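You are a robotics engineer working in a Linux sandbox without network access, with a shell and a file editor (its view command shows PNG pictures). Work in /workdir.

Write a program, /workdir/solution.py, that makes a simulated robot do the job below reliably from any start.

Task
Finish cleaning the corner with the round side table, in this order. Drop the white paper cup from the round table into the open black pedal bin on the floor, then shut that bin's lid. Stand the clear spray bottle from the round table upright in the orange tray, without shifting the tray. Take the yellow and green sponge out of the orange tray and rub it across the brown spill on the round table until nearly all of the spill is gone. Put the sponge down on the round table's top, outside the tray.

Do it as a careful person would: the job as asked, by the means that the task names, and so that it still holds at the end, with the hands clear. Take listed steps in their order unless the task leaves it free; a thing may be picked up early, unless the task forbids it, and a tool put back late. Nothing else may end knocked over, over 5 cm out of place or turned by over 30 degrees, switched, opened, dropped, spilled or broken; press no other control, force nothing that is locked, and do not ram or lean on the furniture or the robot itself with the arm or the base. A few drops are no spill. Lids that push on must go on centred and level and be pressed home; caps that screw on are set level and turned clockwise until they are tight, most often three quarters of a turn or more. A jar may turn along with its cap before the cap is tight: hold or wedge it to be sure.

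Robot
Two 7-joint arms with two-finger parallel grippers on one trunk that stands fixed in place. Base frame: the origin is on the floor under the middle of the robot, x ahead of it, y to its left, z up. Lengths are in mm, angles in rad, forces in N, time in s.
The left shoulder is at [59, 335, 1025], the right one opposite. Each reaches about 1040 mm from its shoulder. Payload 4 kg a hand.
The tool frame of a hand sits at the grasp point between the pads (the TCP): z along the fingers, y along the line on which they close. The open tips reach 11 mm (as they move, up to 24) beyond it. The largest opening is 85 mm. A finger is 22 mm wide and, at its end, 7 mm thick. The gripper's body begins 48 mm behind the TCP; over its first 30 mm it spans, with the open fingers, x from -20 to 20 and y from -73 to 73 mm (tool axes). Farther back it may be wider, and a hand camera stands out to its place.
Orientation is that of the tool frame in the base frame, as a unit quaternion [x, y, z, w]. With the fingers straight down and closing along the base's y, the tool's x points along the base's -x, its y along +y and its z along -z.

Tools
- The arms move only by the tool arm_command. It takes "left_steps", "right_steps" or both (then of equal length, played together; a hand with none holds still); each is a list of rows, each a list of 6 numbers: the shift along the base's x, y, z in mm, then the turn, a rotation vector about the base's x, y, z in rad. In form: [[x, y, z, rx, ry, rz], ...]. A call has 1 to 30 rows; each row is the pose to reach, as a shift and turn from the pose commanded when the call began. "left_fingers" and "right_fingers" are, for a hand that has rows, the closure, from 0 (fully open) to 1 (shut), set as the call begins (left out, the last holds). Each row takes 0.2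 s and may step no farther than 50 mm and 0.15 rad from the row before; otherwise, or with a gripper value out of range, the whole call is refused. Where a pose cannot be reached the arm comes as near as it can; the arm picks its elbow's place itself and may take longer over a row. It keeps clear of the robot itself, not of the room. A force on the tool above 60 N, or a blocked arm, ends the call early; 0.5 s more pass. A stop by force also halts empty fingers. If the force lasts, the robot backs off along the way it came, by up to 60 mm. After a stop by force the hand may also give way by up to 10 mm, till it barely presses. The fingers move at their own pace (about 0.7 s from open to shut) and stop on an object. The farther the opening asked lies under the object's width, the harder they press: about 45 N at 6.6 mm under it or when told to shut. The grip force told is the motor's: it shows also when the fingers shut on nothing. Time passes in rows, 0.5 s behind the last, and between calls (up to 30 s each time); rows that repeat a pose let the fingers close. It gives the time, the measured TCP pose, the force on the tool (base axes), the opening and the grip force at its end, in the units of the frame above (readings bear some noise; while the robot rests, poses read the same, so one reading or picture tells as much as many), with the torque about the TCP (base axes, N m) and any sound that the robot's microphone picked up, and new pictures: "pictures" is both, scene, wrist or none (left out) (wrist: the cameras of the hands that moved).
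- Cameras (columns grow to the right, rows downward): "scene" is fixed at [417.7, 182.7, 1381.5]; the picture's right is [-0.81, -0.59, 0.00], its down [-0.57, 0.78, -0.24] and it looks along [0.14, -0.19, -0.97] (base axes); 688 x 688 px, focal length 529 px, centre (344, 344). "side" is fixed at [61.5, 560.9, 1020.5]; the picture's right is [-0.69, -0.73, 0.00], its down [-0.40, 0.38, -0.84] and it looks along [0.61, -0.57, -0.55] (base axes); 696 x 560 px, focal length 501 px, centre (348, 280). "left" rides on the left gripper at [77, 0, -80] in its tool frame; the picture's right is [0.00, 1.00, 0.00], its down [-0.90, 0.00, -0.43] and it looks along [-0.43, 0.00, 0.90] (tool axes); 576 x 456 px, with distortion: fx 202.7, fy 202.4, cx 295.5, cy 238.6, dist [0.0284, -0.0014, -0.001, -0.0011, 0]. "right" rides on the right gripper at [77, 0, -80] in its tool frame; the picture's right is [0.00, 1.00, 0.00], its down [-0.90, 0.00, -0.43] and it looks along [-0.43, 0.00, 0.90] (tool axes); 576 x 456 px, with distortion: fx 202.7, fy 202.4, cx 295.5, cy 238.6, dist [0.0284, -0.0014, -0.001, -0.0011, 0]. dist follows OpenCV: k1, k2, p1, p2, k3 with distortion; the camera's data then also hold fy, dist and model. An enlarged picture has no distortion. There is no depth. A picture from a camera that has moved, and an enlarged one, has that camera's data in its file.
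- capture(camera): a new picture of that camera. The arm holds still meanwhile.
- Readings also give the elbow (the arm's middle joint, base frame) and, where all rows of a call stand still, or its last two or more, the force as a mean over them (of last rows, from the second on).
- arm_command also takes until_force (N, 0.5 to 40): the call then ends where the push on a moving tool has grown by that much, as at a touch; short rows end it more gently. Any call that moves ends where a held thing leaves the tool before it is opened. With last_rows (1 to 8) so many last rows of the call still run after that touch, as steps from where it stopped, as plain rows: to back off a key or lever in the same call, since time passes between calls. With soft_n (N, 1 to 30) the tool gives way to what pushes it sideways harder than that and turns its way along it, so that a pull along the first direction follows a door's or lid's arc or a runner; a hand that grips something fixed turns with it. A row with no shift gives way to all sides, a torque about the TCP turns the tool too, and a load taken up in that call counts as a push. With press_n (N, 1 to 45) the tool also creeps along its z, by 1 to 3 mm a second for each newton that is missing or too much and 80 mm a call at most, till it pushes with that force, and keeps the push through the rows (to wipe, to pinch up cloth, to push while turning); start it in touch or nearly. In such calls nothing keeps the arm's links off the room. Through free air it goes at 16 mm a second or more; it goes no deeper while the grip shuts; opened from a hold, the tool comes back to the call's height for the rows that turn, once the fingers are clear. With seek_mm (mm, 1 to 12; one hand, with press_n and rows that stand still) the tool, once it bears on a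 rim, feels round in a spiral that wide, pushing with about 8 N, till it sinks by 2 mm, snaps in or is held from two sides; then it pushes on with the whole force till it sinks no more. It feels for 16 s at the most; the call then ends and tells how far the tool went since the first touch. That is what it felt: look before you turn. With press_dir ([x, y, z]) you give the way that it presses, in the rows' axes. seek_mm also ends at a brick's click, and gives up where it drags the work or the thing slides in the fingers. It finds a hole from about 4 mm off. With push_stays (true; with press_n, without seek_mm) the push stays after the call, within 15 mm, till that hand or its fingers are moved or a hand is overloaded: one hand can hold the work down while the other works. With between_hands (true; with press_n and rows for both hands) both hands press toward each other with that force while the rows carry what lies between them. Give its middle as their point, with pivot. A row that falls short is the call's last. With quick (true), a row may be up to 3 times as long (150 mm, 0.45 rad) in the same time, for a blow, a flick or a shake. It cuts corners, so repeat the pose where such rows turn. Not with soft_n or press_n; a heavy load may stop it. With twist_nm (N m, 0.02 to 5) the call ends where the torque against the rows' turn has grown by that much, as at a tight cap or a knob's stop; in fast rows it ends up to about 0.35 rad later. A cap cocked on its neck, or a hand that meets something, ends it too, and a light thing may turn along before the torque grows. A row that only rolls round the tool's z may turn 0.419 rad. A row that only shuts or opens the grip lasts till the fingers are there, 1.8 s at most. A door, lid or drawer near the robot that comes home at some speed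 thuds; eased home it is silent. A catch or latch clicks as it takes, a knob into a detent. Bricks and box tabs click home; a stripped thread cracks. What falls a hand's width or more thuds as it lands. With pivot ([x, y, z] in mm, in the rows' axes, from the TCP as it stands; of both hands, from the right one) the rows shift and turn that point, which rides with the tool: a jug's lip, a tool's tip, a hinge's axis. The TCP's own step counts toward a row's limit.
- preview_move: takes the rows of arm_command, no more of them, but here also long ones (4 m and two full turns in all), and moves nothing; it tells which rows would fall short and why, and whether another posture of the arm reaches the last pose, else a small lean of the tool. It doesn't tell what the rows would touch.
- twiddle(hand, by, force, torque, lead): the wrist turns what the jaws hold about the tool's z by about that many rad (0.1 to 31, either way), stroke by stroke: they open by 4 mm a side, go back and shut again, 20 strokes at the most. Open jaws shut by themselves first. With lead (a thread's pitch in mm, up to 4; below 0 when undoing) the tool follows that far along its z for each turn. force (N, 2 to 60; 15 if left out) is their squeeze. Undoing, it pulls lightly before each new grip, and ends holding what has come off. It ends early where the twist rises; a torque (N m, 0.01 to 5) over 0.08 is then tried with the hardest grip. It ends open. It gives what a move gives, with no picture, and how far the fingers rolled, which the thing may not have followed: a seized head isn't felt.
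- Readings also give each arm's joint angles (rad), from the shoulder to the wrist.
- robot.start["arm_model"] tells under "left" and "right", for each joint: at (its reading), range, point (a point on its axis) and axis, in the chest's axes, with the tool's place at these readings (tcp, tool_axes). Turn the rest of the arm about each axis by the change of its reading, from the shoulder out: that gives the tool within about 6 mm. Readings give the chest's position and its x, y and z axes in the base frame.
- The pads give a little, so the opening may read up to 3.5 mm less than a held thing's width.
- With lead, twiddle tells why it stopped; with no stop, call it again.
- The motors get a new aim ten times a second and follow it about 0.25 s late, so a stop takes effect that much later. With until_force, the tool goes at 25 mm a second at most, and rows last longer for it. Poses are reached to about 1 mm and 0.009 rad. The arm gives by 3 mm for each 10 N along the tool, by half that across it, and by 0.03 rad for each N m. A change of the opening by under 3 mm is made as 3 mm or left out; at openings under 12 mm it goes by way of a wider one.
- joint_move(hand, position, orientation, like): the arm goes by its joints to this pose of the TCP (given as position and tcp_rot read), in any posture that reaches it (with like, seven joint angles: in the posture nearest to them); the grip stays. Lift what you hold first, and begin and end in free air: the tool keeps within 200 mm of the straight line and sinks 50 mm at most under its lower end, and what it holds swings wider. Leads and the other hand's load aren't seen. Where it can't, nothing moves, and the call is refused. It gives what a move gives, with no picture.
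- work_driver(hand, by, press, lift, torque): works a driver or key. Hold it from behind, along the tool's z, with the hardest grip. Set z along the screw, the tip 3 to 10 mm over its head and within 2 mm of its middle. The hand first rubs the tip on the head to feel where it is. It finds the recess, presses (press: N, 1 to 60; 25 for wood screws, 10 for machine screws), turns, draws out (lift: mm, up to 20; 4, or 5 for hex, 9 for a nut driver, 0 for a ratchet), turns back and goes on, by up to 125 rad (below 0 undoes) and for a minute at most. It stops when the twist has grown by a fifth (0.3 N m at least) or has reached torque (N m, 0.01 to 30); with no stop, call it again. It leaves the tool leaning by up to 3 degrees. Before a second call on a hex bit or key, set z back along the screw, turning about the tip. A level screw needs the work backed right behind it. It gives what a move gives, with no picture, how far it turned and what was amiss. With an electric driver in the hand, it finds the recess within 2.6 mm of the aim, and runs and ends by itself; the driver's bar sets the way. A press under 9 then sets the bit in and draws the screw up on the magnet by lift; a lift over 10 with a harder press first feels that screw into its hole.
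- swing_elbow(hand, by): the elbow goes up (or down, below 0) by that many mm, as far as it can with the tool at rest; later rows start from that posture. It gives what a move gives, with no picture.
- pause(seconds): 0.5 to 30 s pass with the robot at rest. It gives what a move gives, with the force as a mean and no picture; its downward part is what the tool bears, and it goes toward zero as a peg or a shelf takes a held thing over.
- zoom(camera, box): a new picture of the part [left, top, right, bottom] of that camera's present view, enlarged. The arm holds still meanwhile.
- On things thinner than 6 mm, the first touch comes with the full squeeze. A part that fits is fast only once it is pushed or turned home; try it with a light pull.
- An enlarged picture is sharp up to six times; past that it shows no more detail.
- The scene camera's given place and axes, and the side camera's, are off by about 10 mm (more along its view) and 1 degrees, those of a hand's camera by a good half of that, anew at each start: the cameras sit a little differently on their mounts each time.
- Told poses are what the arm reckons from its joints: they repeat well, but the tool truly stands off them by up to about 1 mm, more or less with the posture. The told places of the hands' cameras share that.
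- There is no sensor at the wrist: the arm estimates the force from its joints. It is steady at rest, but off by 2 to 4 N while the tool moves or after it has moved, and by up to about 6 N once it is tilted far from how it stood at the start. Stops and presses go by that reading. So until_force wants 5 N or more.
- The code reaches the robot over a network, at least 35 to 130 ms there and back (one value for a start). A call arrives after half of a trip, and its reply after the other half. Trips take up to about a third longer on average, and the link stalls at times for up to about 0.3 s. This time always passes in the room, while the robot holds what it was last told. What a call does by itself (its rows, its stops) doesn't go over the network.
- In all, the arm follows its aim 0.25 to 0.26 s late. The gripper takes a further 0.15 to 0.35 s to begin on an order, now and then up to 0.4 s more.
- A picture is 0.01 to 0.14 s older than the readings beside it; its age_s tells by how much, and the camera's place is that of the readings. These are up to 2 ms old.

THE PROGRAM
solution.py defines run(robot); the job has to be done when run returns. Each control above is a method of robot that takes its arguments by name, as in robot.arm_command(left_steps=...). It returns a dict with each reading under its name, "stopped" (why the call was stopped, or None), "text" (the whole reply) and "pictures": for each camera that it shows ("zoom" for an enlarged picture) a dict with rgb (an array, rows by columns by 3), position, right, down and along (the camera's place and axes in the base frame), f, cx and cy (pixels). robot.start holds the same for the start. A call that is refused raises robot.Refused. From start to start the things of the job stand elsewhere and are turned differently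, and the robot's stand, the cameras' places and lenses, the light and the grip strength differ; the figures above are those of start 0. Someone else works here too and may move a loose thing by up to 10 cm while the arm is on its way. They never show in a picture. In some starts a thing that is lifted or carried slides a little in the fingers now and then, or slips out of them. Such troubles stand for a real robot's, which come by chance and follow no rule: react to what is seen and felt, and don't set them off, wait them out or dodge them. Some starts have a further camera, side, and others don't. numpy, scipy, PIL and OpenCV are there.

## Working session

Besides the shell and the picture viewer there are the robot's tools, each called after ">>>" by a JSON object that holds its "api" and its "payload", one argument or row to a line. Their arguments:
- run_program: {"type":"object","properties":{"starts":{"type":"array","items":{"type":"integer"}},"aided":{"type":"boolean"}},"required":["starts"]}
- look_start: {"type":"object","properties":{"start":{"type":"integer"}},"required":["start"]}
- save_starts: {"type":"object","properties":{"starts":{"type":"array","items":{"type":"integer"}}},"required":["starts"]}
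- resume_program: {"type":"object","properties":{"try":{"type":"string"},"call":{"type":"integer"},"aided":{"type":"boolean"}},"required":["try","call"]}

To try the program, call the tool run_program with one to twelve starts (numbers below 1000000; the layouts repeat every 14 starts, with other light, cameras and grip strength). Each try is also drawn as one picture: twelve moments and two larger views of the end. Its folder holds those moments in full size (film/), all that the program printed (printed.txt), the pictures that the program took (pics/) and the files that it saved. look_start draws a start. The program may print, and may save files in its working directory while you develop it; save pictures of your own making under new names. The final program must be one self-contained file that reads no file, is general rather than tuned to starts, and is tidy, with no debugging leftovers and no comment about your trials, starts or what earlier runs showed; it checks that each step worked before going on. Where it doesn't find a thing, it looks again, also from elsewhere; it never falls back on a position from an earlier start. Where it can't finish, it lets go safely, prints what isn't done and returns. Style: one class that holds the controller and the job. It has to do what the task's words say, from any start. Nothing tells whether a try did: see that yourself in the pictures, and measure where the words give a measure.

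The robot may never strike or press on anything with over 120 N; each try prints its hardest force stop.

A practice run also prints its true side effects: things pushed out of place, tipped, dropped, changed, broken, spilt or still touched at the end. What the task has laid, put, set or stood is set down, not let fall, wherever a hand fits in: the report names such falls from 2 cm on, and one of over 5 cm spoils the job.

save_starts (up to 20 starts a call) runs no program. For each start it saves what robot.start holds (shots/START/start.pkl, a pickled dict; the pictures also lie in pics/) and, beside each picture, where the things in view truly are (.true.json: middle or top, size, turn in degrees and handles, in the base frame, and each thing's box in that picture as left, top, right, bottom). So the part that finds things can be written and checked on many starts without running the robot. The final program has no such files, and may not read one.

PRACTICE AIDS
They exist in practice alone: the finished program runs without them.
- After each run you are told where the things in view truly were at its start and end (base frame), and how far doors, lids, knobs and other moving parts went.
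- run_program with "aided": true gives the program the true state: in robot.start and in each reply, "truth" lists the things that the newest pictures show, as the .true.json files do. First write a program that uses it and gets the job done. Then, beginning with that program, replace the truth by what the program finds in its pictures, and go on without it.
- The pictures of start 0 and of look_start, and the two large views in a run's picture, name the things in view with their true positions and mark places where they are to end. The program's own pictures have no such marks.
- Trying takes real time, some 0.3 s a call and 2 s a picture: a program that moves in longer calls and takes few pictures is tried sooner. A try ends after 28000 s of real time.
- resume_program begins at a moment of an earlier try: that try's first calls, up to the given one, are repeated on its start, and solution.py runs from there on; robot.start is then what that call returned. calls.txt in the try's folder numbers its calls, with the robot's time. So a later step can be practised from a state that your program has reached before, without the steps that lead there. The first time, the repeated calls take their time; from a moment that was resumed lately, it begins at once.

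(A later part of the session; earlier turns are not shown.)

```bash
cd /workdir && cat src/15_see.py src/20_match.py
```

```text
# ---------------------------------------------------------------- pictures

def make_view(picture, camera):
    """A picture without lens distortion, with its pinhole model and a mask of its usable pixels."""
    rgb = np.asarray(picture["rgb"], np.uint8)
    free = np.ones(rgb.shape[:2], np.uint8)
    f, centre = picture["f"], np.array([picture["cx"], picture["cy"]]) - 0.5
    if "dist" in picture:
        lens, pinhole = (np.array([[f, 0, centre[0]], [0, fy, centre[1]], [0, 0, 1]]) for fy in (picture["fy"], f))
        rgb, free = (cv2.undistort(image, lens, np.array(picture["dist"]), None, pinhole) for image in (rgb, free))
    free = cv2.erode(free, np.ones((11, 11), np.uint8), borderValue=0)
    return {"camera": camera, "f": f, "centre": centre, "origin": np.array(picture["position"], float),
            "axes": np.array([picture["right"], picture["down"], picture["along"]], float).T,
            "rgb": cv2.GaussianBlur(rgb.astype(np.float32), (0, 0), 0.7), "free": free, "fields": {}}


def remounted(view, mount):
    """The view with its camera shifted (mm) and turned (degrees) along its own axes."""
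    return dict(view, origin=view["origin"] + view["axes"] @ mount[:3], axes=view["axes"] @ turn(mount[3:], 1))


def project(view, points):
    local = (points - view["origin"]) @ view["axes"]
    return view["centre"] + view["f"] * local[..., :2] / np.maximum(local[..., 2:], 1.0)


def on_level(view, pixels, z):
    """Where the rays through the pixels meet a level plane."""
    rays = np.c_[(pixels - view["centre"]) / view["f"], np.ones(len(pixels))] @ view["axes"].T
    return view["origin"] + rays * (z - view["origin"][2]) / np.minimum(rays[:, 2:], -1e-3)


def sample(image, pixels):
    """The image's values at an array of pixel positions; 0 outside of it."""
    flat = pixels.reshape(-1, 2).astype(np.float32)
    grid = np.pad(flat, ((0, -len(flat) % 512), (0, 0))).reshape(-1, 512, 2)
    values = cv2.remap(image.astype(np.float32, copy=False), grid, None, cv2.INTER_LINEAR)
    return values.reshape(-1, *image.shape[2:])[:len(flat)].reshape(pixels.shape[:-1] + image.shape[2:])


def blank_out(view, spheres):
    """Take what the spheres hide out of the view's usable pixels."""
    rows, columns = np.mgrid[0:view["free"].shape[0]:4, 0:view["free"].shape[1]:4]
    rays = np.dstack([(np.dstack([columns, rows]) - view["centre"]) / view["f"], np.ones(rows.shape)])
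    rays /= np.linalg.norm(rays, axis=-1, keepdims=True)
    local = (spheres[:, :3] - view["origin"]) @ view["axes"]
    grazing = np.sqrt(np.maximum((local ** 2).sum(axis=1) - spheres[:, 3] ** 2, 0))
    hidden = ((rays @ local.T > grazing) & (grazing > 0)).any(axis=-1).astype(np.uint8)
    hidden = cv2.resize(cv2.dilate(hidden, np.ones((3, 3), np.uint8)), view["free"].shape[::-1])
    view["free"] = view["free"] * (1 - hidden)


def without_specks(mask, size):
    return cv2.morphologyEx(mask.astype(np.uint8), cv2.MORPH_OPEN, np.ones((size, size), np.uint8)) > 0


def outline(view, mask):
    """Usable pixels on the border of the largest patch of a mask."""
    doubled = cv2.resize(without_specks(mask, 3).astype(np.uint8), None, fx=2, fy=2, interpolation=cv2.INTER_NEAREST)
    contours = cv2.findContours(doubled, cv2.RETR_EXTERNAL, cv2.CHAIN_APPROX_NONE)[0]
    if not contours:
        return np.zeros((0, 2))
    pixels = max(contours, key=cv2.contourArea)[:, 0] / 2 - 0.25
    pixels = pixels[::len(pixels) // 300 + 1]
    return pixels[sample(view["free"], pixels) > 0.9]


def tray_outline(view):
    red, green, blue = view["rgb"].transpose(2, 0, 1)
    glow = np.where(red > 1.6 * blue, red - 1.3 * green, 0)
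    return outline(view, glow > max(0.45 * np.percentile(glow, 99.3), 18))


def sponge_outline(view):
    red, green, blue = cv2.GaussianBlur(view["rgb"], (0, 0), 1.0).transpose(2, 0, 1)
    return outline(view, (green > 1.2 * red + 2) & (green > 1.1 * blue + 1) & (view["free"] > 0))


def block_misfit(view, pixels, centre, yaw, half, slices):
    """How far outside of a block's silhouette each pixel lies, in mm."""
    return np.min([oblong_gap(on_level(view, pixels, centre[2] + h), centre, yaw, half - inset, rounding)
                   for h, inset, rounding in slices], axis=0)


def fit_block(view, pixels, z, half, slices):
    """The (centre, yaw) of the block with this outline, or None if it is another shape or too little of it."""
    if len(pixels) < 40:
        return None
    points = on_level(view, pixels, z + slices[0][0])
    (x, y), _, angle = cv2.minAreaRect(points[:, :2].astype(np.float32))
    fits = [least_squares(lambda p: block_misfit(view, pixels, np.r_[p[:2], z], p[2], half, slices),
                          [x, y, yaw], loss="cauchy", f_scale=1.5) for yaw in (angle, angle + 90)]
    fit = min(fits, key=lambda fit: fit.cost)
    centre = np.r_[fit.x[:2], z]
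    close = abs(fit.fun) < 3 + 1.5 * np.linalg.norm(centre - view["origin"]) / view["f"]
    sectors = np.unique(np.arctan2(*(points[close] - centre).T[:2]) // (np.pi / 8))
    return (centre, wrap(fit.x[2], 180)) if len(sectors) >= 9 and close.mean() > 0.5 else None


def inlay_outline(view, table):
    """Pixels where the table's pale inlay meets its brown border."""
    radii = INLAY_RADIUS + np.arange(-28.0, 29.0)
    spokes = np.array([heading(az) for az in range(0, 360, 2)])
    pixels = project(view, table + spokes[:, None] * radii[:, None])
    rgb = sample(view["rgb"], pixels) + 8
    fall = np.log(rgb[:, :-4, 1:].sum(-1) / rgb[:, 4:, 1:].sum(-1))
    rows, at = np.arange(len(spokes)), np.clip(fall.argmax(axis=1) + 2, 6, len(radii) - 7)
    inner, outer = rgb[rows, at - 6], rgb[rows, at + 6]
    good = (outer[:, 0] / outer[:, 2] > 1.3 * inner[:, 0] / inner[:, 2]) & (inner[:, 0] < 1.25 * inner[:, 1])
    good &= (outer[:, 0] < 0.8 * inner[:, 0]) & (sample(view["free"], pixels[rows, at]) > 0.9)
    step = rgb[..., 1][rows[:, None], at[:, None] + np.arange(-5, 6)]
    middle = at - 5.5 + np.clip((step - step[:, -1:]) / np.maximum(step[:, :1] - step[:, -1:], 1), 0, 1).sum(axis=1)
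    return project(view, table + spokes * (radii[0] + middle)[:, None])[good]


# ---------------------------------------------------------------- matching shapes to pictures

def edge_field(view):
    """Edge strength and direction as doubled-angle vectors, sharp and then ever more spread out."""
    if "edges" not in view["fields"]:
        tone = np.log(view["rgb"] + 12)
        gx, gy = cv2.Scharr(tone, -1, 1, 0) / 32, cv2.Scharr(tone, -1, 0, 1) / 32
        field = cv2.GaussianBlur(np.dstack([(gx * gx - gy * gy).sum(-1), 2 * (gx * gy).sum(-1)]), (0, 0), 0.7)
        size = np.linalg.norm(field, axis=-1, keepdims=True)
        floor = 0.0008 + 4 * np.median(size[view["free"] > 0])
        field *= view["free"][..., None] / (size + floor)
        levels = [field] + [cv2.GaussianBlur(field, (0, 0), blur) * gain for blur, gain in ((2, 1.3), (4, 2), (8, 3))]
        view["fields"]["edges"] = np.hstack(levels)
    return view["fields"]["edges"]


def edge_match(view, lines, spread):
    """How well each row of lines, given as (rows, lines, points, 3), lies on edges; spread is the slack in mm."""
    pixels = project(view, lines)
    middles, spans = (pixels[:, :, 1:] + pixels[:, :, :-1]) / 2, np.diff(pixels, axis=2)
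    depth = np.maximum((lines[:, :1, :1] - view["origin"]) @ view["axes"][:, 2], 30)
    level = np.clip(np.round(np.log2(view["f"] * spread / depth)), 0, 3)
    usable = sample(view["free"], middles)
    middles[..., 0] += level * view["free"].shape[1]
    field = sample(edge_field(view), middles)
    dx, dy = spans[..., 0], spans[..., 1]
    match = (field[..., 0] * (dy * dy - dx * dx) - 2 * field[..., 1] * dx * dy) / (dx * dx + dy * dy + 1e-6)
    return (usable * np.minimum(match, 1)).mean(axis=(1, 2)) / (0.25 + 0.75 * usable.mean(axis=(1, 2)))


def square_to(axes):
    """Two unit vectors square to each axis and to each other."""
    first = np.cross(axes, [0.31, 0.83, 0.05])
    first /= np.linalg.norm(first, axis=-1, keepdims=True)
    return first, np.cross(axes, first)


def ring(feet, axes, height, radius, count=32):
    """For each foot and axis, one closed line round the axis."""
    first, second = square_to(axes)
    a = np.linspace(0, 2 * np.pi, count + 1)[:, None]
    spokes = np.cos(a) * first[..., None, :] + np.sin(a) * second[..., None, :]
    return ((feet + height * axes)[:, None] + radius * spokes)[:, None]


def disc_outline(view, middles, normals, back, front, count):
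    """The line that bounds a thick disc in the view; back and front are (height, radius) of its two rims."""
    low, high = (ring(middles, normals, *rim, count) for rim in (back, front))
    rim_in_sight = ((low - middles[:, None, None]) * (view["origin"] - low)).sum(axis=-1, keepdims=True) > 0
    front_in_sight = ((view["origin"] - middles) * normals).sum(axis=-1) > 0
    return np.where(rim_in_sight == front_in_sight[:, None, None, None], low, high)


def facing(view, feet, axes):
    """The camera's height along each axis, its distance from it, and the directions to it and aside."""
    offset = view["origin"] - feet
    height = (offset * axes).sum(axis=-1, keepdims=True)
    distance = np.linalg.norm(offset - height * axes, axis=-1, keepdims=True) + 1e-6
    toward = (offset - height * axes) / distance
    return height, distance, toward, np.cross(axes, toward)


def flanks(view, feet, axes, low, high, count):
    """The two lines that bound a cone in the view; low and high are (height, radius)."""
    height, distance, toward, aside = facing(view, feet, axes)
    cosine = np.clip((low[1] + (height - low[0]) * (high[1] - low[1]) / (high[0] - low[0])) / distance, -1, 1)
    spokes = np.stack([cosine * toward + side * np.sqrt(1 - cosine ** 2) * aside for side in (-1, 1)], axis=1)
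    heights, radii = np.linspace(low, high, count + 1).T[..., None]
    return feet[:, None, None] + heights * axes[..., None, None, :] + radii * spokes[:, :, None]


def near_arc(view, feet, axes, height, radius, count):
    """The part of a ring that faces the camera."""
    _, _, toward, aside = facing(view, feet, axes)
    a = np.linspace(-1.2, 1.2, count + 1)[:, None]
    spokes = np.cos(a) * toward[:, None] + np.sin(a) * aside[:, None]
    return ((feet + height * axes)[:, None] + radius * spokes)[:, None]


def share(view, points, colour):
    """For each row of points, the part of those in sight that have a colour."""
    pixels = project(view, points).reshape(len(points), -1, 2)
    usable = sample(view["free"], pixels)
    coloured = colour(*np.moveaxis(sample(view["rgb"], pixels) + 4, -1, 0))
    return (coloured * usable).sum(axis=1) / (usable.sum(axis=1) + 0.3)


def grid(*ranges):
    return np.stack(np.meshgrid(*ranges, indexing="ij"), axis=-1).reshape(-1, len(ranges)).astype(float)


def spots(centre, radius, step):
    """Grid points within a circle, as (x, y)."""
    offsets = grid(*[np.arange(-radius, radius + 1, step)] * 2)
    return centre[:2] + offsets[np.linalg.norm(offsets, axis=1) <= radius]


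def level_map(half, step):
    """The points of a level square round the origin, and the shape of the picture that they make."""
    steps = np.arange(-half, half, step)
    return grid(steps, steps, [0]), (len(steps), len(steps))


def best_match(score, guesses, steps):
    """The (score, parameters) of the best guess, after the most promising few are refined on ever finer grids."""
    steps = np.array(steps, float)
    values = np.concatenate([score(part, 0.6 * steps[0]) for part in np.array_split(guesses, len(guesses) // 2000 + 1)])
    seeds = []
    for _ in range(12):
        seeds.append(guesses[np.argmax(values)])
        values[(abs(guesses - seeds[-1]) < 2.5 * steps).all(axis=1)] = -np.inf
    offsets = grid(*[(0, -1, 1)] * len(steps)) * steps
    for scale in (0.6, 0.45, 0.3, 0.2, 0.15, 0.1, 0.06):
        trials = np.array(seeds)[:, None] + scale * offsets
        values = score(trials.reshape(-1, len(steps)), 0.6 * scale * steps[0]).reshape(len(seeds), -1)
        seeds = trials[np.arange(len(seeds)), values.argmax(axis=1)]
    return values.max(), seeds[values.max(axis=1).argmax()]
```

```bash
cd /workdir && cat src/22_things.py src/30_arm.py
```

```text
def is_tan(red, green, blue):
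    return (red > 1.05 * green) & (red < 1.7 * green) & (blue < 0.85 * green)


def is_brown(red, green, blue):
    return (red > 1.25 * green) & (red > 1.5 * blue) & (red < 3 * green)


def is_pale(red, green, blue):
    return (green > 55) & (abs(red - green) < 0.2 * green) & (abs(blue - green) < 0.16 * green)


def is_black(red, green, _):
    return np.maximum(red, green) < 30


def table_match(view, places, spread):
    """The top's brown border."""
    tops = np.c_[places, np.full(len(places), TABLE_HEIGHT)]
    edges = sum(edge_match(view, ring(tops, UP, 0, radius, 64), spread) for radius in (INLAY_RADIUS, TABLE_RADIUS))
    return (edges + share(view, ring(tops, UP, 0, (INLAY_RADIUS + TABLE_RADIUS) / 2, 64), is_brown)) / 3


def desk_match(view, lines, spread, table):
    """The desk top's front edge; lines are rows of (distance from the table's middle, direction)."""
    away = heading(lines[:, 1])
    middles = np.r_[table[:2], DESK_HEIGHT] + lines[:, :1] * away
    points = middles[:, None] + np.linspace(-280, 280, 29)[:, None] * np.cross(UP, away)[:, None]
    return edge_match(view, points[:, None], spread)


def mouth_match(view, places, spread):
    """The bin's black, round top."""
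    mouths = np.c_[places, np.full(len(places), BIN_HEIGHT)]
    inside = np.concatenate([ring(mouths, UP, 0, radius, 12) for radius in (60, 115)], axis=1)
    return 0.6 * edge_match(view, ring(mouths, UP, 0, BIN_RADIUS - 4, 48), spread) + 0.4 * share(view, inside, is_black)


def lid_match(view, bins, spread):
    """The raised black lid; bins are rows of (x, y, direction of the hinge, lid angle)."""
    hinges, along, normals = lid_frame(np.c_[bins[:, :2], np.full(len(bins), BIN_HEIGHT)], bins[:, 2], bins[:, 3:])
    middles = hinges + HINGE_OUT * along
    inside = np.concatenate([ring(middles, normals, 8, radius, 12) for radius in (60, 115)], axis=1)
    border = disc_outline(view, middles, normals, (1.5, BIN_RADIUS), (14.5, BIN_RADIUS - 3.3), 48)
    return 0.6 * edge_match(view, border, spread) + 0.4 * share(view, inside, is_black)


def bin_match(view, bins, spread):
    return (mouth_match(view, bins[:, :2], spread) + lid_match(view, bins, spread)) / 2


def cup_match(view, feet, axes, spread):
    """The round rim and the tan inside."""
    rim = edge_match(view, ring(feet, axes, CUP_HEIGHT - 1, CUP_RADIUS - 1), spread)
    return 0.7 * rim + 0.3 * share(view, ring(feet, axes, CUP_HEIGHT - 1, CUP_RADIUS - 7, 16), is_tan)


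def fallen_cup_match(view, feet, axes, spread):
    """The tapering flanks and both ends."""
    ends = (0, CUP_RADIUS - 10), (CUP_HEIGHT - 1, CUP_RADIUS - 1)
    rings = sum(edge_match(view, ring(feet, axes, *end, 12), spread) for end in ends)
    return 0.4 * edge_match(view, flanks(view, feet, axes, *ends, 4), spread) + 0.3 * rings


def bottle_match(view, feet, axes, spread):
    """The flanks, the collar, the pale head, the foot and the liquid's level or, if it isn't upright, the shoulders."""
    radius = BOTTLE_RADIUS
    parts = [(0.28, flanks(view, feet, axes, (4, radius), (108, radius), 12)),
             (0.1, flanks(view, feet, axes, (131, 15), (147, 15), 3)),
             (0.08, near_arc(view, feet, axes, 131, 15, 8)), (0.08, near_arc(view, feet, axes, 147, 14.5, 8))]
    if axes is UP:
        parts += [(0.14, near_arc(view, feet, axes, 1, radius - 1, 8)), (0.12, ring(feet, axes, 87, radius - 1.5, 16))]
    else:
        parts += [(0.14, ring(feet, axes, 1, radius - 1, 12)),
                  (0.12, flanks(view, feet, axes, (110, 21), (130, 12.5), 2))]
    edges = sum(weight * edge_match(view, lines, spread) for weight, lines in parts)
    running_on = edge_match(view, flanks(view, feet, axes, (-70, radius), (-25, radius), 4), spread)
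    head = feet[:, None] + np.arange(135.0, 175, 6)[:, None] * axes[..., None, :]
    return edges - 0.1 * np.maximum(running_on, 0) + 0.2 * share(view, head, is_pale)


def together(match, views, *known):
    """A score that is the mean of a match over several views."""
    return lambda guesses, spread: np.mean([match(view, guesses, spread, *known) for view in views], axis=0)


def fit_rod(views, match, length, middles, directions):
    """The score and the (foot, axis) of a round thing in any attitude, searched from these middles and directions."""
    def unpack(rods):
        axes = rods[:, 3:] / np.linalg.norm(rods[:, 3:], axis=1, keepdims=True)
        return rods[:, :3] - length / 2 * axes, axes

    def rod_match(view, rods, spread):
        return match(view, *unpack(rods), spread)

    guesses = np.c_[np.repeat(middles, len(directions), axis=0), np.tile(directions, (len(middles), 1))]
    score, rod = best_match(together(rod_match, views), guesses, [9] * 3 + [20 / length] * 3)
    return score, tuple(part[0] for part in unpack(rod[None]))


class CornerCleaner:
    """Drives the two arms, keeps track of what stands where, and does the job."""

    def __init__(self, robot):
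        self.robot = robot
        self.state = robot.start
        self.table = None       # middle of its top
        self.desk = None        # (a point on its front edge, direction away from us)
        self.bin = None         # (middle of its mouth, direction of the hinge, lid angle)
        self.tray = None        # (middle of its foot, yaw)
        self.tray_home = None   # middle of its foot at first
        self.cup = None         # (middle of its foot, axis)
        self.bottle = None      # (middle of its foot, axis)
        self.sponge = None      # (middle, yaw)
        self.spill = None       # points of the table's top that it covered at first
        self.remains = None     # those that it still covers
        self.views = []         # those that show a toppled thing
        self.mounts = {}        # camera: the shift and turn that put its told pose right
        self.load = {"left": None, "right": None}       # spheres in the tool frame
        self.taken_at = {}      # hand: the pose in which it took its load
        self.arms = {}
        for hand, model in robot.start["arm_model"].items():
            joints = np.array(model["point"]) + robot.start["chest position"]
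            tcp = np.array(model["tcp"]) + robot.start["chest position"]
            links = np.diff([joints[1], joints[3], joints[5], tcp], axis=0)
            self.arms[hand] = (joints[1], *np.linalg.norm(links, axis=1))

    # ------------------------------------------------------------ arm control

    def pose(self, hand):
        return (np.array(self.state[hand + "_position"]),
                Rotation.from_quat(self.state[hand + "_tcp_rot"]).as_matrix())

    def opening(self, hand):
        return self.state[hand + "_grip_width"]

    def body(self, hand):
        """The hand and its load as spheres in the tool frame."""
        spheres = hand_spheres(self.opening(hand))
        return spheres if self.load[hand] is None else np.vstack([spheres, self.load[hand]])

    def radial(self, hand, point):
        """The direction from the shoulder to a point."""
        return bearing(point - self.arms[hand][0])

    def command(self, hand, rows, **options):
        self.state = self.robot.arm_command(**{hand + "_steps": rows}, **options)
        return self.state["stopped"] is None

    def follow(self, hand, poses, step=35.0, **options):
        """Go through the poses in straight lines; False if the arm stopped or fell short."""
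        samples = sample_path([self.pose(hand)] + list(poses), step)
        for first in range(0, len(samples), 30):
            if not self.command(hand, rows_from(self.pose(hand), samples[first:first + 30]), **options):
                return False
        return np.linalg.norm(self.pose(hand)[0] - samples[-1][0]) < 12

    def grip(self, hand, opening):
        if abs(self.opening(hand) - opening) > 2:
            self.command(hand, [[0.0] * 6], **{hand + "_fingers": float(1 - opening / OPEN)})

    def previews(self, hand, poses):
        rows = rows_from(self.pose(hand), sample_path([self.pose(hand)] + list(poses), 150.0, 0.4))
        return "fall short" not in self.robot.preview_move(**{hand + "_steps": rows[:30]})["text"]

    @staticmethod
    def rest_pose(hand):
        return np.array([370.0, 400.0 if hand == "left" else -400.0, 840.0]), hand_axes(0, 0)

    def take_rest_posture(self, hand):
        position, axes = self.rest_pose(hand)
        self.state = self.robot.joint_move(hand=hand, position=position.tolist(), like=REST_JOINTS,
                                           orientation=Rotation.from_matrix(axes).as_quat().tolist())

    def wake(self, hand):
        """Draw the hand back from wherever it starts and bring its camera to the far side."""
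        position, axes = self.pose(hand)
        rest = self.rest_pose(hand)[0]
        self.follow(hand, [(np.r_[position[:2], max(position[2], rest[2])], axes), (rest, axes)])
        self.take_rest_posture(hand)
        self.grip(hand, OPEN)
        return np.linalg.norm(self.pose(hand)[0] - rest) < 30

    def rest(self, hand):
        """Park the hand out of the overhead camera's way and undo the drift of its joints."""
        rest = self.rest_pose(hand)
        if np.linalg.norm(self.pose(hand)[0] - rest[0]) > 15:
            self.travel(hand, rest) or self.travel(hand, (rest[0], self.pose(hand)[1]))
        drift = np.abs(np.array(self.state[hand + "_joint angles"]) - REST_JOINTS).max()
        if drift > 0.7 and self.pose(hand)[0][2] > rest[0][2] - 20:
            self.take_rest_posture(hand)

    # ------------------------------------------------------------ room to move

    def lid_frame(self, angle):
        return lid_frame(*self.bin[:2], angle)

    def obstacles(self, points):
        """Signed distance from the points to each thing that is known and not in a hand."""
        gaps = {}
        if self.table is not None:
            gaps["table"] = cylinder_gap(points, self.table, UP, TABLE_RADIUS, -80, 0)
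        if self.tray is not None:
            height = points[..., 2] - self.tray[0][2]
            inset = -oblong_gap(points, *self.tray, TRAY_HALF, 20)
            wall = np.clip(23 - 0.22 * height, 13, 23)
            gaps["tray"] = corner_gap(np.maximum(-inset, inset - wall), height - TRAY_HEIGHT)
        if self.desk is not None:
            edge, away = self.desk
            depth, above = (points - edge) @ away, points[..., 2] - edge[2]
            beside_table = TABLE_RADIUS + 15 - np.linalg.norm((points - self.table)[..., :2], axis=-1)
            gaps["desk"] = np.minimum.reduce([corner_gap(-depth, np.maximum(above, -28 - above)),
                                              corner_gap(20 - depth, np.maximum(above, -84 - above)),
                                              corner_gap(20 - depth, above, beside_table),
                                              corner_gap(160 - depth, above)])
        if self.bin is not None:
            mouth, az, angle = self.bin
            hinge, along, normal = self.lid_frame(angle)
            gaps["bin"] = cylinder_gap(points, mouth, UP, BIN_RADIUS, -BIN_HEIGHT, 5)
            gaps["lid"] = cylinder_gap(points, hinge + HINGE_OUT * along, normal, BIN_RADIUS + 2, 0, 28)
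            gaps["behind the bin"] = 115 - (points - hinge) @ heading(az)
        if self.cup is not None:
            gaps["cup"] = cylinder_gap(points, *self.cup, CUP_RADIUS, 0, CUP_HEIGHT)
        if self.bottle is not None:
            gaps["bottle"] = cylinder_gap(points, *self.bottle, BOTTLE_RADIUS, 0, 125)
            gaps["trigger"] = cylinder_gap(points, *self.bottle, 36, 121, BOTTLE_HEIGHT)
        if self.sponge is not None:
            gaps["sponge"] = corner_gap(oblong_gap(points, *self.sponge, SPONGE_HALF, 8),
                                        points[..., 2] - self.sponge[0][2] - SPONGE_HALF[2])
        return gaps

    def strain(self, hand, positions, axes):
        """0 where the arm reaches with ease, elbow up; 1 and more at the ends of its joints."""
        shoulder, upper, fore, tool = self.arms[hand]
        wrist = positions - tool * axes[..., 2]
        span = np.linalg.norm(wrist - shoulder, axis=-1, keepdims=True)
        line = (wrist - shoulder) / span
        lift = UP - line * line[..., 2:]
        lift /= np.linalg.norm(lift, axis=-1, keepdims=True)
        part = (span ** 2 + upper ** 2 - fore ** 2) / (2 * span)
        elbow = shoulder + part * line + np.sqrt(np.maximum(upper ** 2 - part ** 2, 0)) * lift
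        bend = np.arccos(np.clip(((wrist - elbow) * axes[..., 2]).sum(-1) / fore, -1, 1))
        span = span[..., 0]
        worst = np.maximum.reduce([(REACH[0] - span) / 20, (span - REACH[1]) / 12, (bend - 2.0) / 0.25])
        return np.maximum(worst + 1, 0) ** 2

    def clearances(self, poses, spheres):
        """For each obstacle, the gap to the spheres of the tool frame at each pose."""
        positions, axes = stacked(poses)
        points = positions[:, None] + spheres[:, :3] @ axes.transpose(0, 2, 1)
        return {name: (gap - spheres[:, 3]).min(axis=1) for name, gap in self.obstacles(points).items()}

    def crowding(self, hand, poses, spheres, wanted=None, usual=25.0):
        """A cost for each pose: 0 with the wanted room all round, inf if it touches or is out of reach."""
        strain = self.strain(hand, *stacked(poses))
        cost = np.where(strain < 1.5, 0.3 * strain, np.inf)
        for name, gap in self.clearances(poses, spheres).items():
            room = (wanted or {}).get(name, usual)
            if room is not None:
                cost += np.where(gap < 2.0, np.inf, (np.maximum(room - gap, 0) / room) ** 2)
        return cost

    def load_centre(self, hand):
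        return self.load[hand][:, :3].mean(axis=0)

    def over_floor(self, hand, positions, axes):
        """For each pose, from 0 to 1, how surely a load that slipped out would land on the floor."""
        if self.load[hand] is None:
            return np.zeros(len(positions))
        places = (positions + axes @ self.load_centre(hand))[:, :2]
        off_table = np.linalg.norm(places - self.table[:2], axis=1) - TABLE_RADIUS
        off_bin = np.linalg.norm(places - self.bin[0][:2], axis=1) - BIN_RADIUS
        return np.clip(1 + np.minimum(off_table, off_bin) / 50, 0, 1)

    def ways(self, hand, start, goal):
        """Straight and roundabout ways between two poses, short and safe ones first."""
        ways = [[goal]]
        for rise, draw in itertools.product((0, 20, 45, 70, 100, 140, 200), (0, -60, 50, 110, 180)):
            first, last = (p + rise * UP - draw * heading(self.radial(hand, p)) for p, _ in (start, goal))
            level = max(first[2], last[2])
            routes = [(first, goal[0]), (start[0], last), (first, last),
                      (np.r_[first[:2], level], np.r_[last[:2], level])]
            turns = [(start[1], goal[1]), (start[1], start[1]), (goal[1], goal[1])]
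            ways += [[(p, a), (q, b), goal] for (p, q), (a, b) in itertools.product(routes, turns)]

        def effort(way):
            positions, axes = stacked([start] + sample_path([start] + way, 40.0, 0.15))
            wrists = positions - 150 * axes[..., 2]
            steps = np.linalg.norm(np.diff([positions, wrists], axis=1), axis=-1).mean(axis=0)
            length = steps @ (1 + 2 * self.over_floor(hand, positions, axes)[1:])
            return length + 150 * self.strain(hand, positions, axes).max()

        return sorted(ways, key=effort)

    def way_out(self, hand, pose, spheres):
        """Short steps from a pose in a tight place, each toward where there is more room."""
        steps, path = 10 * grid(*[(0, 1, -1)] * 3), [pose]
        while len(path) < 20:
            best = np.argmin(self.crowding(hand, [shifted(path[-1], step) for step in steps], spheres, usual=45.0))
            if best == 0:
                break
            path.append(shifted(path[-1], steps[best]))
        return path

    def clear_ways(self, hand, goal):
        """Ways to a pose that keep hand and load off the room, the narrow ones last."""
        start, spheres = self.pose(hand), self.body(hand)
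        ends = self.clearances([start, goal], spheres)
        if any(gaps[1] < -5 for gaps in ends.values()):
            return

        def shortfall(way):
            samples = sample_path([start] + way, 15.0, 0.08)
            from_start, from_goal = (np.linalg.norm(stacked(samples)[0] - p, axis=1) for p, _ in (start, goal))
            worst = 0.0
            for name, gap in self.clearances(samples, spheres).items():
                room = np.minimum(ends[name][0] + 0.15 * from_start, ends[name][1] + 0.15 * from_goal)
                worst = max(worst, np.max((np.minimum(room, 22.0) - gap) / np.clip(room, 8.0, 22.0)))
            return worst

        narrow = []
        for winding in (False, True):
            out, back = (self.way_out(hand, pose, spheres) if winding else [pose] for pose in (start, goal))
            for middle in self.ways(hand, out[-1], back[-1]):
                way = out[1:] + middle + back[-2::-1]
                lack = shortfall(way)
                if lack <= 0.25:
                    yield way
                elif lack <= 0.7:
                    narrow.append((lack, way))
        yield from (way for _, way in sorted(narrow, key=lambda pair: pair[0]))

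    def travel(self, hand, goal, step=35.0):
        """Go to a pose by the first clear way that the arm can take."""
        for way in itertools.islice(self.clear_ways(hand, goal), 24):
            if self.previews(hand, way):
                return self.follow(hand, way, step)
        return False

    # ------------------------------------------------------------ picking up and setting down

    def holds(self, hand):
        return self.state[hand + "_grasp_force"] > 0.9

    def still_holds(self, hand):
        """A thing that slides in the fingers eases the grip for a moment, so feel twice."""
        if not self.holds(hand):
            self.state = self.robot.pause(seconds=1.0)
        if not self.holds(hand):
            self.load[hand] = None
        return self.load[hand] is not None

    def rated(self, hand, grasps, costs, wanted, retreat, opening=OPEN):
        """The grasps and their costs, raised where there is little room on the way in."""
        spheres = hand_spheres(opening)
        total = np.array(costs, float) + self.crowding(hand, grasps, spheres, wanted)
        for distance in (25, 55, 90, 130):
            total += self.crowding(hand, [retreat(g, distance) for g in grasps], spheres, wanted) / 3
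        return grasps, total

    def grasps_across(self, hand, thing, heights):
        """Grasps from above on a toppled thing, and costs that favour those in which it can be stood up."""
        foot, axis = thing
        grasps, costs = [], []
        for height, flip, tilt in itertools.product(heights, (0, 180), range(-15, 61, 5)):
            az = bearing(axis) + flip
            off = wrap(az - self.radial(hand, foot))
            grasps.append((foot + height * axis + 8 * UP, hand_axes(az, tilt)))
            cost = (off / 120) ** 2 + ((tilt + 10) / 50) ** 2 + ((height - heights[0]) / 40) ** 2
            costs.append(cost + (tilt > 0) + flip / 90 if abs(off) < 105 else np.inf)
        return grasps, costs

    def close_in(self, hand, find, plan, retreat, opening=OPEN):
        """Bring the open hand round a thing, looking again at each stage and starting over if it moved."""
        stages = (130, 70, 35, 0)
        self.grip(hand, opening)
        reached, choice = 0, None
        for _ in range(12):
            grasps, costs = plan(hand)
            if np.isinf(costs.min()):
                break
            if choice is None or costs[choice] > costs.min() + 0.5:
                choice = int(np.argmin(costs))
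            if reached:
                off, turned = pose_gap(self.pose(hand), retreat(grasps[choice], stages[reached - 1]))
                if off > (25, 18, 12, 8)[reached - 1] or turned > 20:
                    self.back_off(hand, retreat, 70 - stages[reached - 1])
                    reached, choice = 0, int(np.argmin(costs))
            if reached == len(stages):
                return True
            aim = retreat(grasps[choice], stages[reached])
            arrived = self.follow(hand, [aim], 14.0, until_force=12) if reached else self.travel(hand, aim)
            reached += 1
            if not (arrived and (find(hand) or reached > 2)):       # close up, the hand may hide or shade it
                break
        if reached:
            self.back_off(hand, retreat, 90 - stages[reached - 1])
        return False

    def back_off(self, hand, retreat, distance):
        if distance > 0:
            self.follow(hand, [retreat(self.pose(hand), distance)], 20.0)

    def lift(self, hand, obstacle):
        """How far over the pose in which it was taken the load is clear of an obstacle."""
        return 12 + max(-self.clearances([self.taken_at[hand]], self.load[hand])[obstacle][0], 0)

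    def pick_up(self, hand, openings, spheres):
        """Shut the fingers on a thing in steps, lifting a little after each."""
        self.taken_at[hand] = self.pose(hand)
        self.load[hand] = into_hand(spheres, self.pose(hand))
        for opening in openings:
            self.grip(hand, opening)
            self.follow(hand, [shifted(self.pose(hand), self.lift(hand, "tray") / len(openings) * UP)], 8.0)
        return self.still_holds(hand)

    def carry(self, hand, goal):
        for _ in range(8):
            arrived = self.travel(hand, goal, 22.0)
            if not self.still_holds(hand):
                return False
            if arrived:
                return True
        return False

    def lower(self, hand, depth, force=5.0):
        """Go down until hand or load bears on something; False if it met nothing."""
        bottom = shifted(self.pose(hand), -depth * UP)
        for _ in range(3):
            if self.follow(hand, [bottom], 8.0, until_force=force):
                return False
            if "force" in (self.state["stopped"] or ""):
                break
        return True

    def let_go(self, hand, retreat):
        self.grip(hand, OPEN)
        self.load[hand] = None
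        self.back_off(hand, retreat, 90)

    def withdraw(self, hand, retreat):
        """Put back what the hand may still hold, open it and park it."""
        if self.load[hand] is not None:
            self.carry(hand, shifted(self.taken_at[hand], self.lift(hand, "table") * UP))
            self.lower(hand, max(self.pose(hand)[0][2] - self.taken_at[hand][0][2], 0) + 8)
        if self.opening(hand) < OPEN - 5:
            self.let_go(hand, retreat)
        self.rest(hand)
        return True
```

```bash
cd /workdir && cat src/35_find.py
```

```text
    # ------------------------------------------------------------ looking

    def picture(self, hand, around):
        """A hand camera's picture, or else the overhead one's, enlarged round a point if one is given."""
        if hand or around is None:
            return self.robot.capture(camera=hand or "scene")["pictures"][hand or "scene"]
        whole = make_view(self.robot.start["pictures"]["scene"], "scene")
        half = 330 * whole["f"] / ((around - whole["origin"]) @ whole["axes"][:, 2])
        size = np.array(whole["free"].shape[::-1])
        middle = np.clip(project(whole, around + 40 * UP), 0, size)
        box = np.clip([middle - half, middle + half], 0, size).astype(int).ravel().tolist()
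        return self.robot.zoom(camera="scene", box=box)["pictures"]["zoom"]

    def look(self, hand=None, around=None):
        """A new view, with the hands and what they hold masked out."""
        camera = hand or "scene"
        view = remounted(make_view(self.picture(hand, around), camera), self.mounts[camera])
        for arm in self.arms:
            (position, axes), spheres = self.pose(arm), self.body(arm)
            blank_out(view, np.c_[position + spheres[:, :3] @ axes.T, spheres[:, 3] + 2])
        return view

    def lookouts(self, hand, target):
        """Two poses from which a hand's camera looks down on a point."""
        sides = np.array([-25, 25] if hand == "left" else [25, -25])
        return [(target - 300 * heading(az) + 310 * UP, hand_axes(az, 32)) for az in self.radial(hand, target) + sides]

    def views_round(self, target):
        """Views of a point from overhead and from the lookouts of the free hands."""
        views = [self.look(around=target)]
        for hand in self.arms:
            if self.load[hand] is None:
                views += [self.look(hand) for pose in self.lookouts(hand, target) if self.travel(hand, pose)]
                self.rest(hand)
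        return views

    def seek(self, find, target=None):
        """Look for a thing from overhead and, failing that, from the free hands in several places."""
        if find():
            return True
        for hand in self.arms:
            if self.load[hand] is None:
                poses = self.lookouts(hand, self.table if target is None else target)
                found = any(self.travel(hand, pose) and find(hand) for pose in poses)
                self.rest(hand)
                if found:
                    return True
        return find()

    # ------------------------------------------------------------ the furniture

    def find_table(self, hand=None):
        """A first estimate of the tray and of the table round it."""
        view = self.look(hand)
        tray = fit_block(view, tray_outline(view), TABLE_HEIGHT, TRAY_HALF, TRAY_SLICES)
        if tray is None:
            return False
        score, place = best_match(together(table_match, [view]), spots(tray[0], 230, 12), (12, 12))
        if score > 0.25:
            self.tray, self.table = tray, np.r_[place, TABLE_HEIGHT]
        return score > 0.25

    def calibrate(self, views):
        """Fit table, tray and camera mounts so that all views agree; False if they don't."""
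        sights = []
        for view in views:
            place = best_match(together(table_match, [view]), spots(self.table, 60, 12), (12, 12))[1]
            sights.append((view, tray_outline(view)[::3], inlay_outline(view, np.r_[place, TABLE_HEIGHT])[::2]))
        errors = np.array(list(MOUNT_ERRORS.values()))

        def unpack(x):
            return (np.r_[x[:2], TABLE_HEIGHT], (np.r_[x[2:4], TABLE_HEIGHT], x[4]),
                    dict(zip(MOUNT_ERRORS, x[5:].reshape(errors.shape) * errors)))

        def misfits(x):
            table, tray, mounts = unpack(x)
            parts = []
            for told, tray_pixels, inlay_pixels in sights:
                view = remounted(told, mounts[told["camera"]])
                parts += [block_misfit(view, tray_pixels, *tray, TRAY_HALF, TRAY_SLICES),
                          np.linalg.norm(on_level(view, inlay_pixels, TABLE_HEIGHT) - table, axis=1) - INLAY_RADIUS]
            return np.concatenate(parts)

        def residuals(x):
            mm = misfits(x)
            return np.r_[np.sign(mm) * np.sqrt(np.log1p(mm ** 2 / 4.5)), x[5:]]

        first = np.r_[self.table[:2], self.tray[0][:2], self.tray[1], np.zeros(errors.size)]
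        fit = least_squares(residuals, first, x_scale=np.r_[[10] * 4, 2, np.ones(errors.size)])
        self.table, self.tray, self.mounts = unpack(fit.x)
        return np.mean(abs(misfits(fit.x)) < 4) > 0.85

    def survey(self):
        """Look at the table from overhead and from both hands; find the furniture and the cameras' mounts."""
        self.mounts = {camera: np.zeros(6) for camera in MOUNT_ERRORS}
        self.desk = self.bin = self.cup = self.bottle = self.sponge = None
        if not self.seek(self.find_table, np.array([REACH[1], 0.0, TABLE_HEIGHT])):
            return False
        views = self.views_round(self.table) + [self.look()]
        if not self.calibrate(views):
            return False
        self.tray_home = self.tray[0]
        views = [remounted(view, self.mounts[view["camera"]]) for view in views]
        lines = grid(np.arange(-200, 400, 8), np.arange(-100, 101, 2))
        score, (distance, az) = best_match(together(desk_match, views, self.table), lines, (8, 2))
        if score > 0.3:
            self.desk = (np.r_[self.table[:2], DESK_HEIGHT] + distance * heading(az), heading(az))
        if not (self.place_bin(views[1:]) or self.seek(self.find_bin, self.table / 2 + 260 * UP)):
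            return False
        self.cup, self.bottle, self.sponge = (next(filter(None, map(locate, views)), None)
                                              for locate in (self.cup_in, self.bottle_in, self.sponge_in))
        return True

    def place_bin(self, views):
        """Find the bin and its lid; a lid that was up and is no longer there counts as shut."""
        known = self.bin is not None
        guesses = spots(self.bin[0], 140, 14) if known else spots(self.table, 900, 14)
        score, (x, y) = best_match(together(mouth_match, views), guesses, (14, 14))
        if score < 0.62:
            return False
        directions = self.bin[1] + np.arange(-24, 25, 4) if known else np.arange(0, 360, 4)
        guesses = grid([x], [y], directions, np.arange(82, 111, 4))
        found = best_match(together(bin_match, views), guesses, (10, 10, 4, 4))[1]
        if together(lid_match, views)(found[None], 1.0)[0] > 0.62:
            self.bin = (np.r_[found[:2], BIN_HEIGHT], found[2], found[3])
        elif known and views[0]["camera"] == "scene":
            self.bin = (self.bin[0], self.bin[1], 0.0)
        else:
            return False
        return True

    def find_bin(self, hand=None):
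        return self.place_bin([self.look(hand)])

    def place_tray(self, view):
        """Whether the view shows the tray; its place is fitted anew if it has moved."""
        pixels = tray_outline(view)
        misfit = block_misfit(view, pixels, *self.tray, TRAY_HALF, TRAY_SLICES)
        if np.sum(abs(misfit) < 6) > 20 and np.mean(misfit > 6) < 0.1:
            return True
        found = fit_block(view, pixels, TABLE_HEIGHT, TRAY_HALF, TRAY_SLICES)
        self.tray = found or self.tray
        return found is not None

    def find_tray(self, hand=None):
        return self.place_tray(self.look(hand, self.table))

    # ------------------------------------------------------------ the loose things

    def support(self, places):
        """The points of the table's top, or of the tray's floor, at these places."""
        return np.c_[places, TABLE_HEIGHT + TRAY_FLOOR * (oblong_gap(places, *self.tray, TRAY_HALF) < 0)]

    def standing(self, view, match, last, least):
        """The (foot, axis) of an upright thing anywhere on the table, with a bias to where it last was."""
        def score(places, spread):
            stayed = last is not None and last[1] is UP and np.linalg.norm(places - last[0][:2], axis=1) < 15
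            return match(view, self.support(places), UP, spread) + 0.13 * stayed

        value, place = best_match(score, spots(self.table, TABLE_RADIUS, 6), (6, 6))
        return (self.support(place[None])[0], UP) if value > least else None

    def cup_in(self, view):
        return self.standing(view, cup_match, self.cup, 0.82)

    def bottle_in(self, view):
        return self.standing(view, bottle_match, self.bottle, 0.65)

    def sponge_in(self, view):
        middle = TABLE_HEIGHT + TRAY_FLOOR / 2 + SPONGE_HALF[2]
        found = fit_block(view, sponge_outline(view), middle, SPONGE_HALF[:2], SPONGE_SLICES)
        return found and (self.support(found[0][None, :2])[0] + SPONGE_HALF[2] * UP, found[1])

    def find_loose(self, wanted, hand):
        """Look for one loose thing, and note on the way if another known one has been moved."""
        view = self.look(hand, self.table)
        self.place_tray(view)
        seen = False
        for name, locate in (("cup", self.cup_in), ("bottle", self.bottle_in), ("sponge", self.sponge_in)):
            last = getattr(self, name)
            found = locate(view) if name == wanted or last is not None else None
            if found is not None and (name == wanted or np.linalg.norm(found[0] - last[0]) > 25):
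                setattr(self, name, found)
                seen |= name == wanted
        return seen

    def find_cup(self, hand=None):
        return self.find_loose("cup", hand)

    def find_bottle(self, hand=None):
        return self.find_loose("bottle", hand)

    def find_sponge(self, hand=None):
        return self.find_loose("sponge", hand)

    def fallen(self, hand, match, radius, length, last):
        """Fit a toppled thing to new views from all round or, near where it was, with one more from a hand."""
        if hand:
            self.views, places = self.views + [self.look(hand)], spots(last[0] + length / 2 * last[1], 18, 9)
        else:
            self.views, places = self.views_round(self.table), spots(self.table, TABLE_RADIUS, 9)
        middles = self.support(places) + (radius + 4) * UP
        return fit_rod(self.views, match, length, middles, heading(np.arange(0, 360, 10)))

    def find_fallen_cup(self, hand=None):
        score, cup = self.fallen(hand, fallen_cup_match, CUP_RADIUS - 8, CUP_HEIGHT, self.cup)
        self.cup = cup if score > 0.5 else self.cup
        return score > 0.5

    def find_fallen_bottle(self, hand=None):
        score, bottle = self.fallen(hand, bottle_match, BOTTLE_RADIUS, BOTTLE_HEIGHT, self.bottle)
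        self.bottle = bottle if score > 0.5 else self.bottle
        return score > 0.5

    def find_held_bottle(self, hand):
        """Measure anew how the bottle sits in the fingers."""
        self.load[hand] = np.zeros((0, 4))      # it must not be masked out of the views
        views = [self.look(hand)] + self.views_round(self.table)
        middles = self.pose(hand)[0] + grid(range(-27, 28, 9), range(-27, 28, 9), range(-45, 10, 9))
        _, bottle = fit_rod(views, bottle_match, BOTTLE_HEIGHT, middles, UP + grid(range(-6, 7), range(-6, 7), [0]) / 8)
        self.load[hand] = into_hand(bottle_spheres(*bottle), self.pose(hand))

    def cup_in_bin(self, hand=None):
        """Whether a patch of paper shows through the bin's mouth."""
        view = self.look(hand, self.bin[0])
        offsets, shape = level_map(105, 3)
        pixels, radii = project(view, self.bin[0] + offsets), np.linalg.norm(offsets, axis=1)
        red, green, blue = sample(view["rgb"], pixels).T + 4
        paper = ((radii < 96) & (red > 70)) | ((radii < 104) & is_tan(red, green, blue) & (red > 18))
        return without_specks((paper & (sample(view["free"], pixels) > 0.9)).reshape(shape), 4).sum() > 50

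    def find_spill(self, hand=None):
        """Note where the spill lies; what of it was left before and can't be seen now stays noted."""
        view = self.look(hand, self.table)
        offsets, shape = level_map(INLAY_RADIUS, 2.5)
        pixels = project(view, self.table + offsets)
        red, green, blue = sample(view["rgb"], pixels).T + 2
        seen = (np.linalg.norm(offsets, axis=1) < INLAY_RADIUS - 4) & (sample(view["free"], pixels) > 0.9)
        seen &= (red > 0.85 * green) & (red < 1.4 * green) & (green > 15)
        if seen.sum() < 2000:
            return False
        yellow = np.log(green / blue)
        stained = without_specks((seen & (yellow > np.percentile(yellow[seen], 30) + 0.21)).reshape(shape), 3)
        if self.spill is None:
            count, labels, stats, _ = cv2.connectedComponentsWithStats(stained.astype(np.uint8))
            if count < 2 or stats[1:, cv2.CC_STAT_AREA].max() < 300:
                return False
            stained = labels == 1 + np.argmax(stats[1:, cv2.CC_STAT_AREA])
            self.spill = self.remains = self.table + offsets[stained.ravel()]
        else:
            points = self.table + offsets
            near = KDTree(self.spill).query(points, distance_upper_bound=15)[0] < 15
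            was_left = KDTree(self.remains).query(points, distance_upper_bound=1)[0] < 1
            self.remains = points[(stained.ravel() & near) | (was_left & ~seen)]
        return True
```

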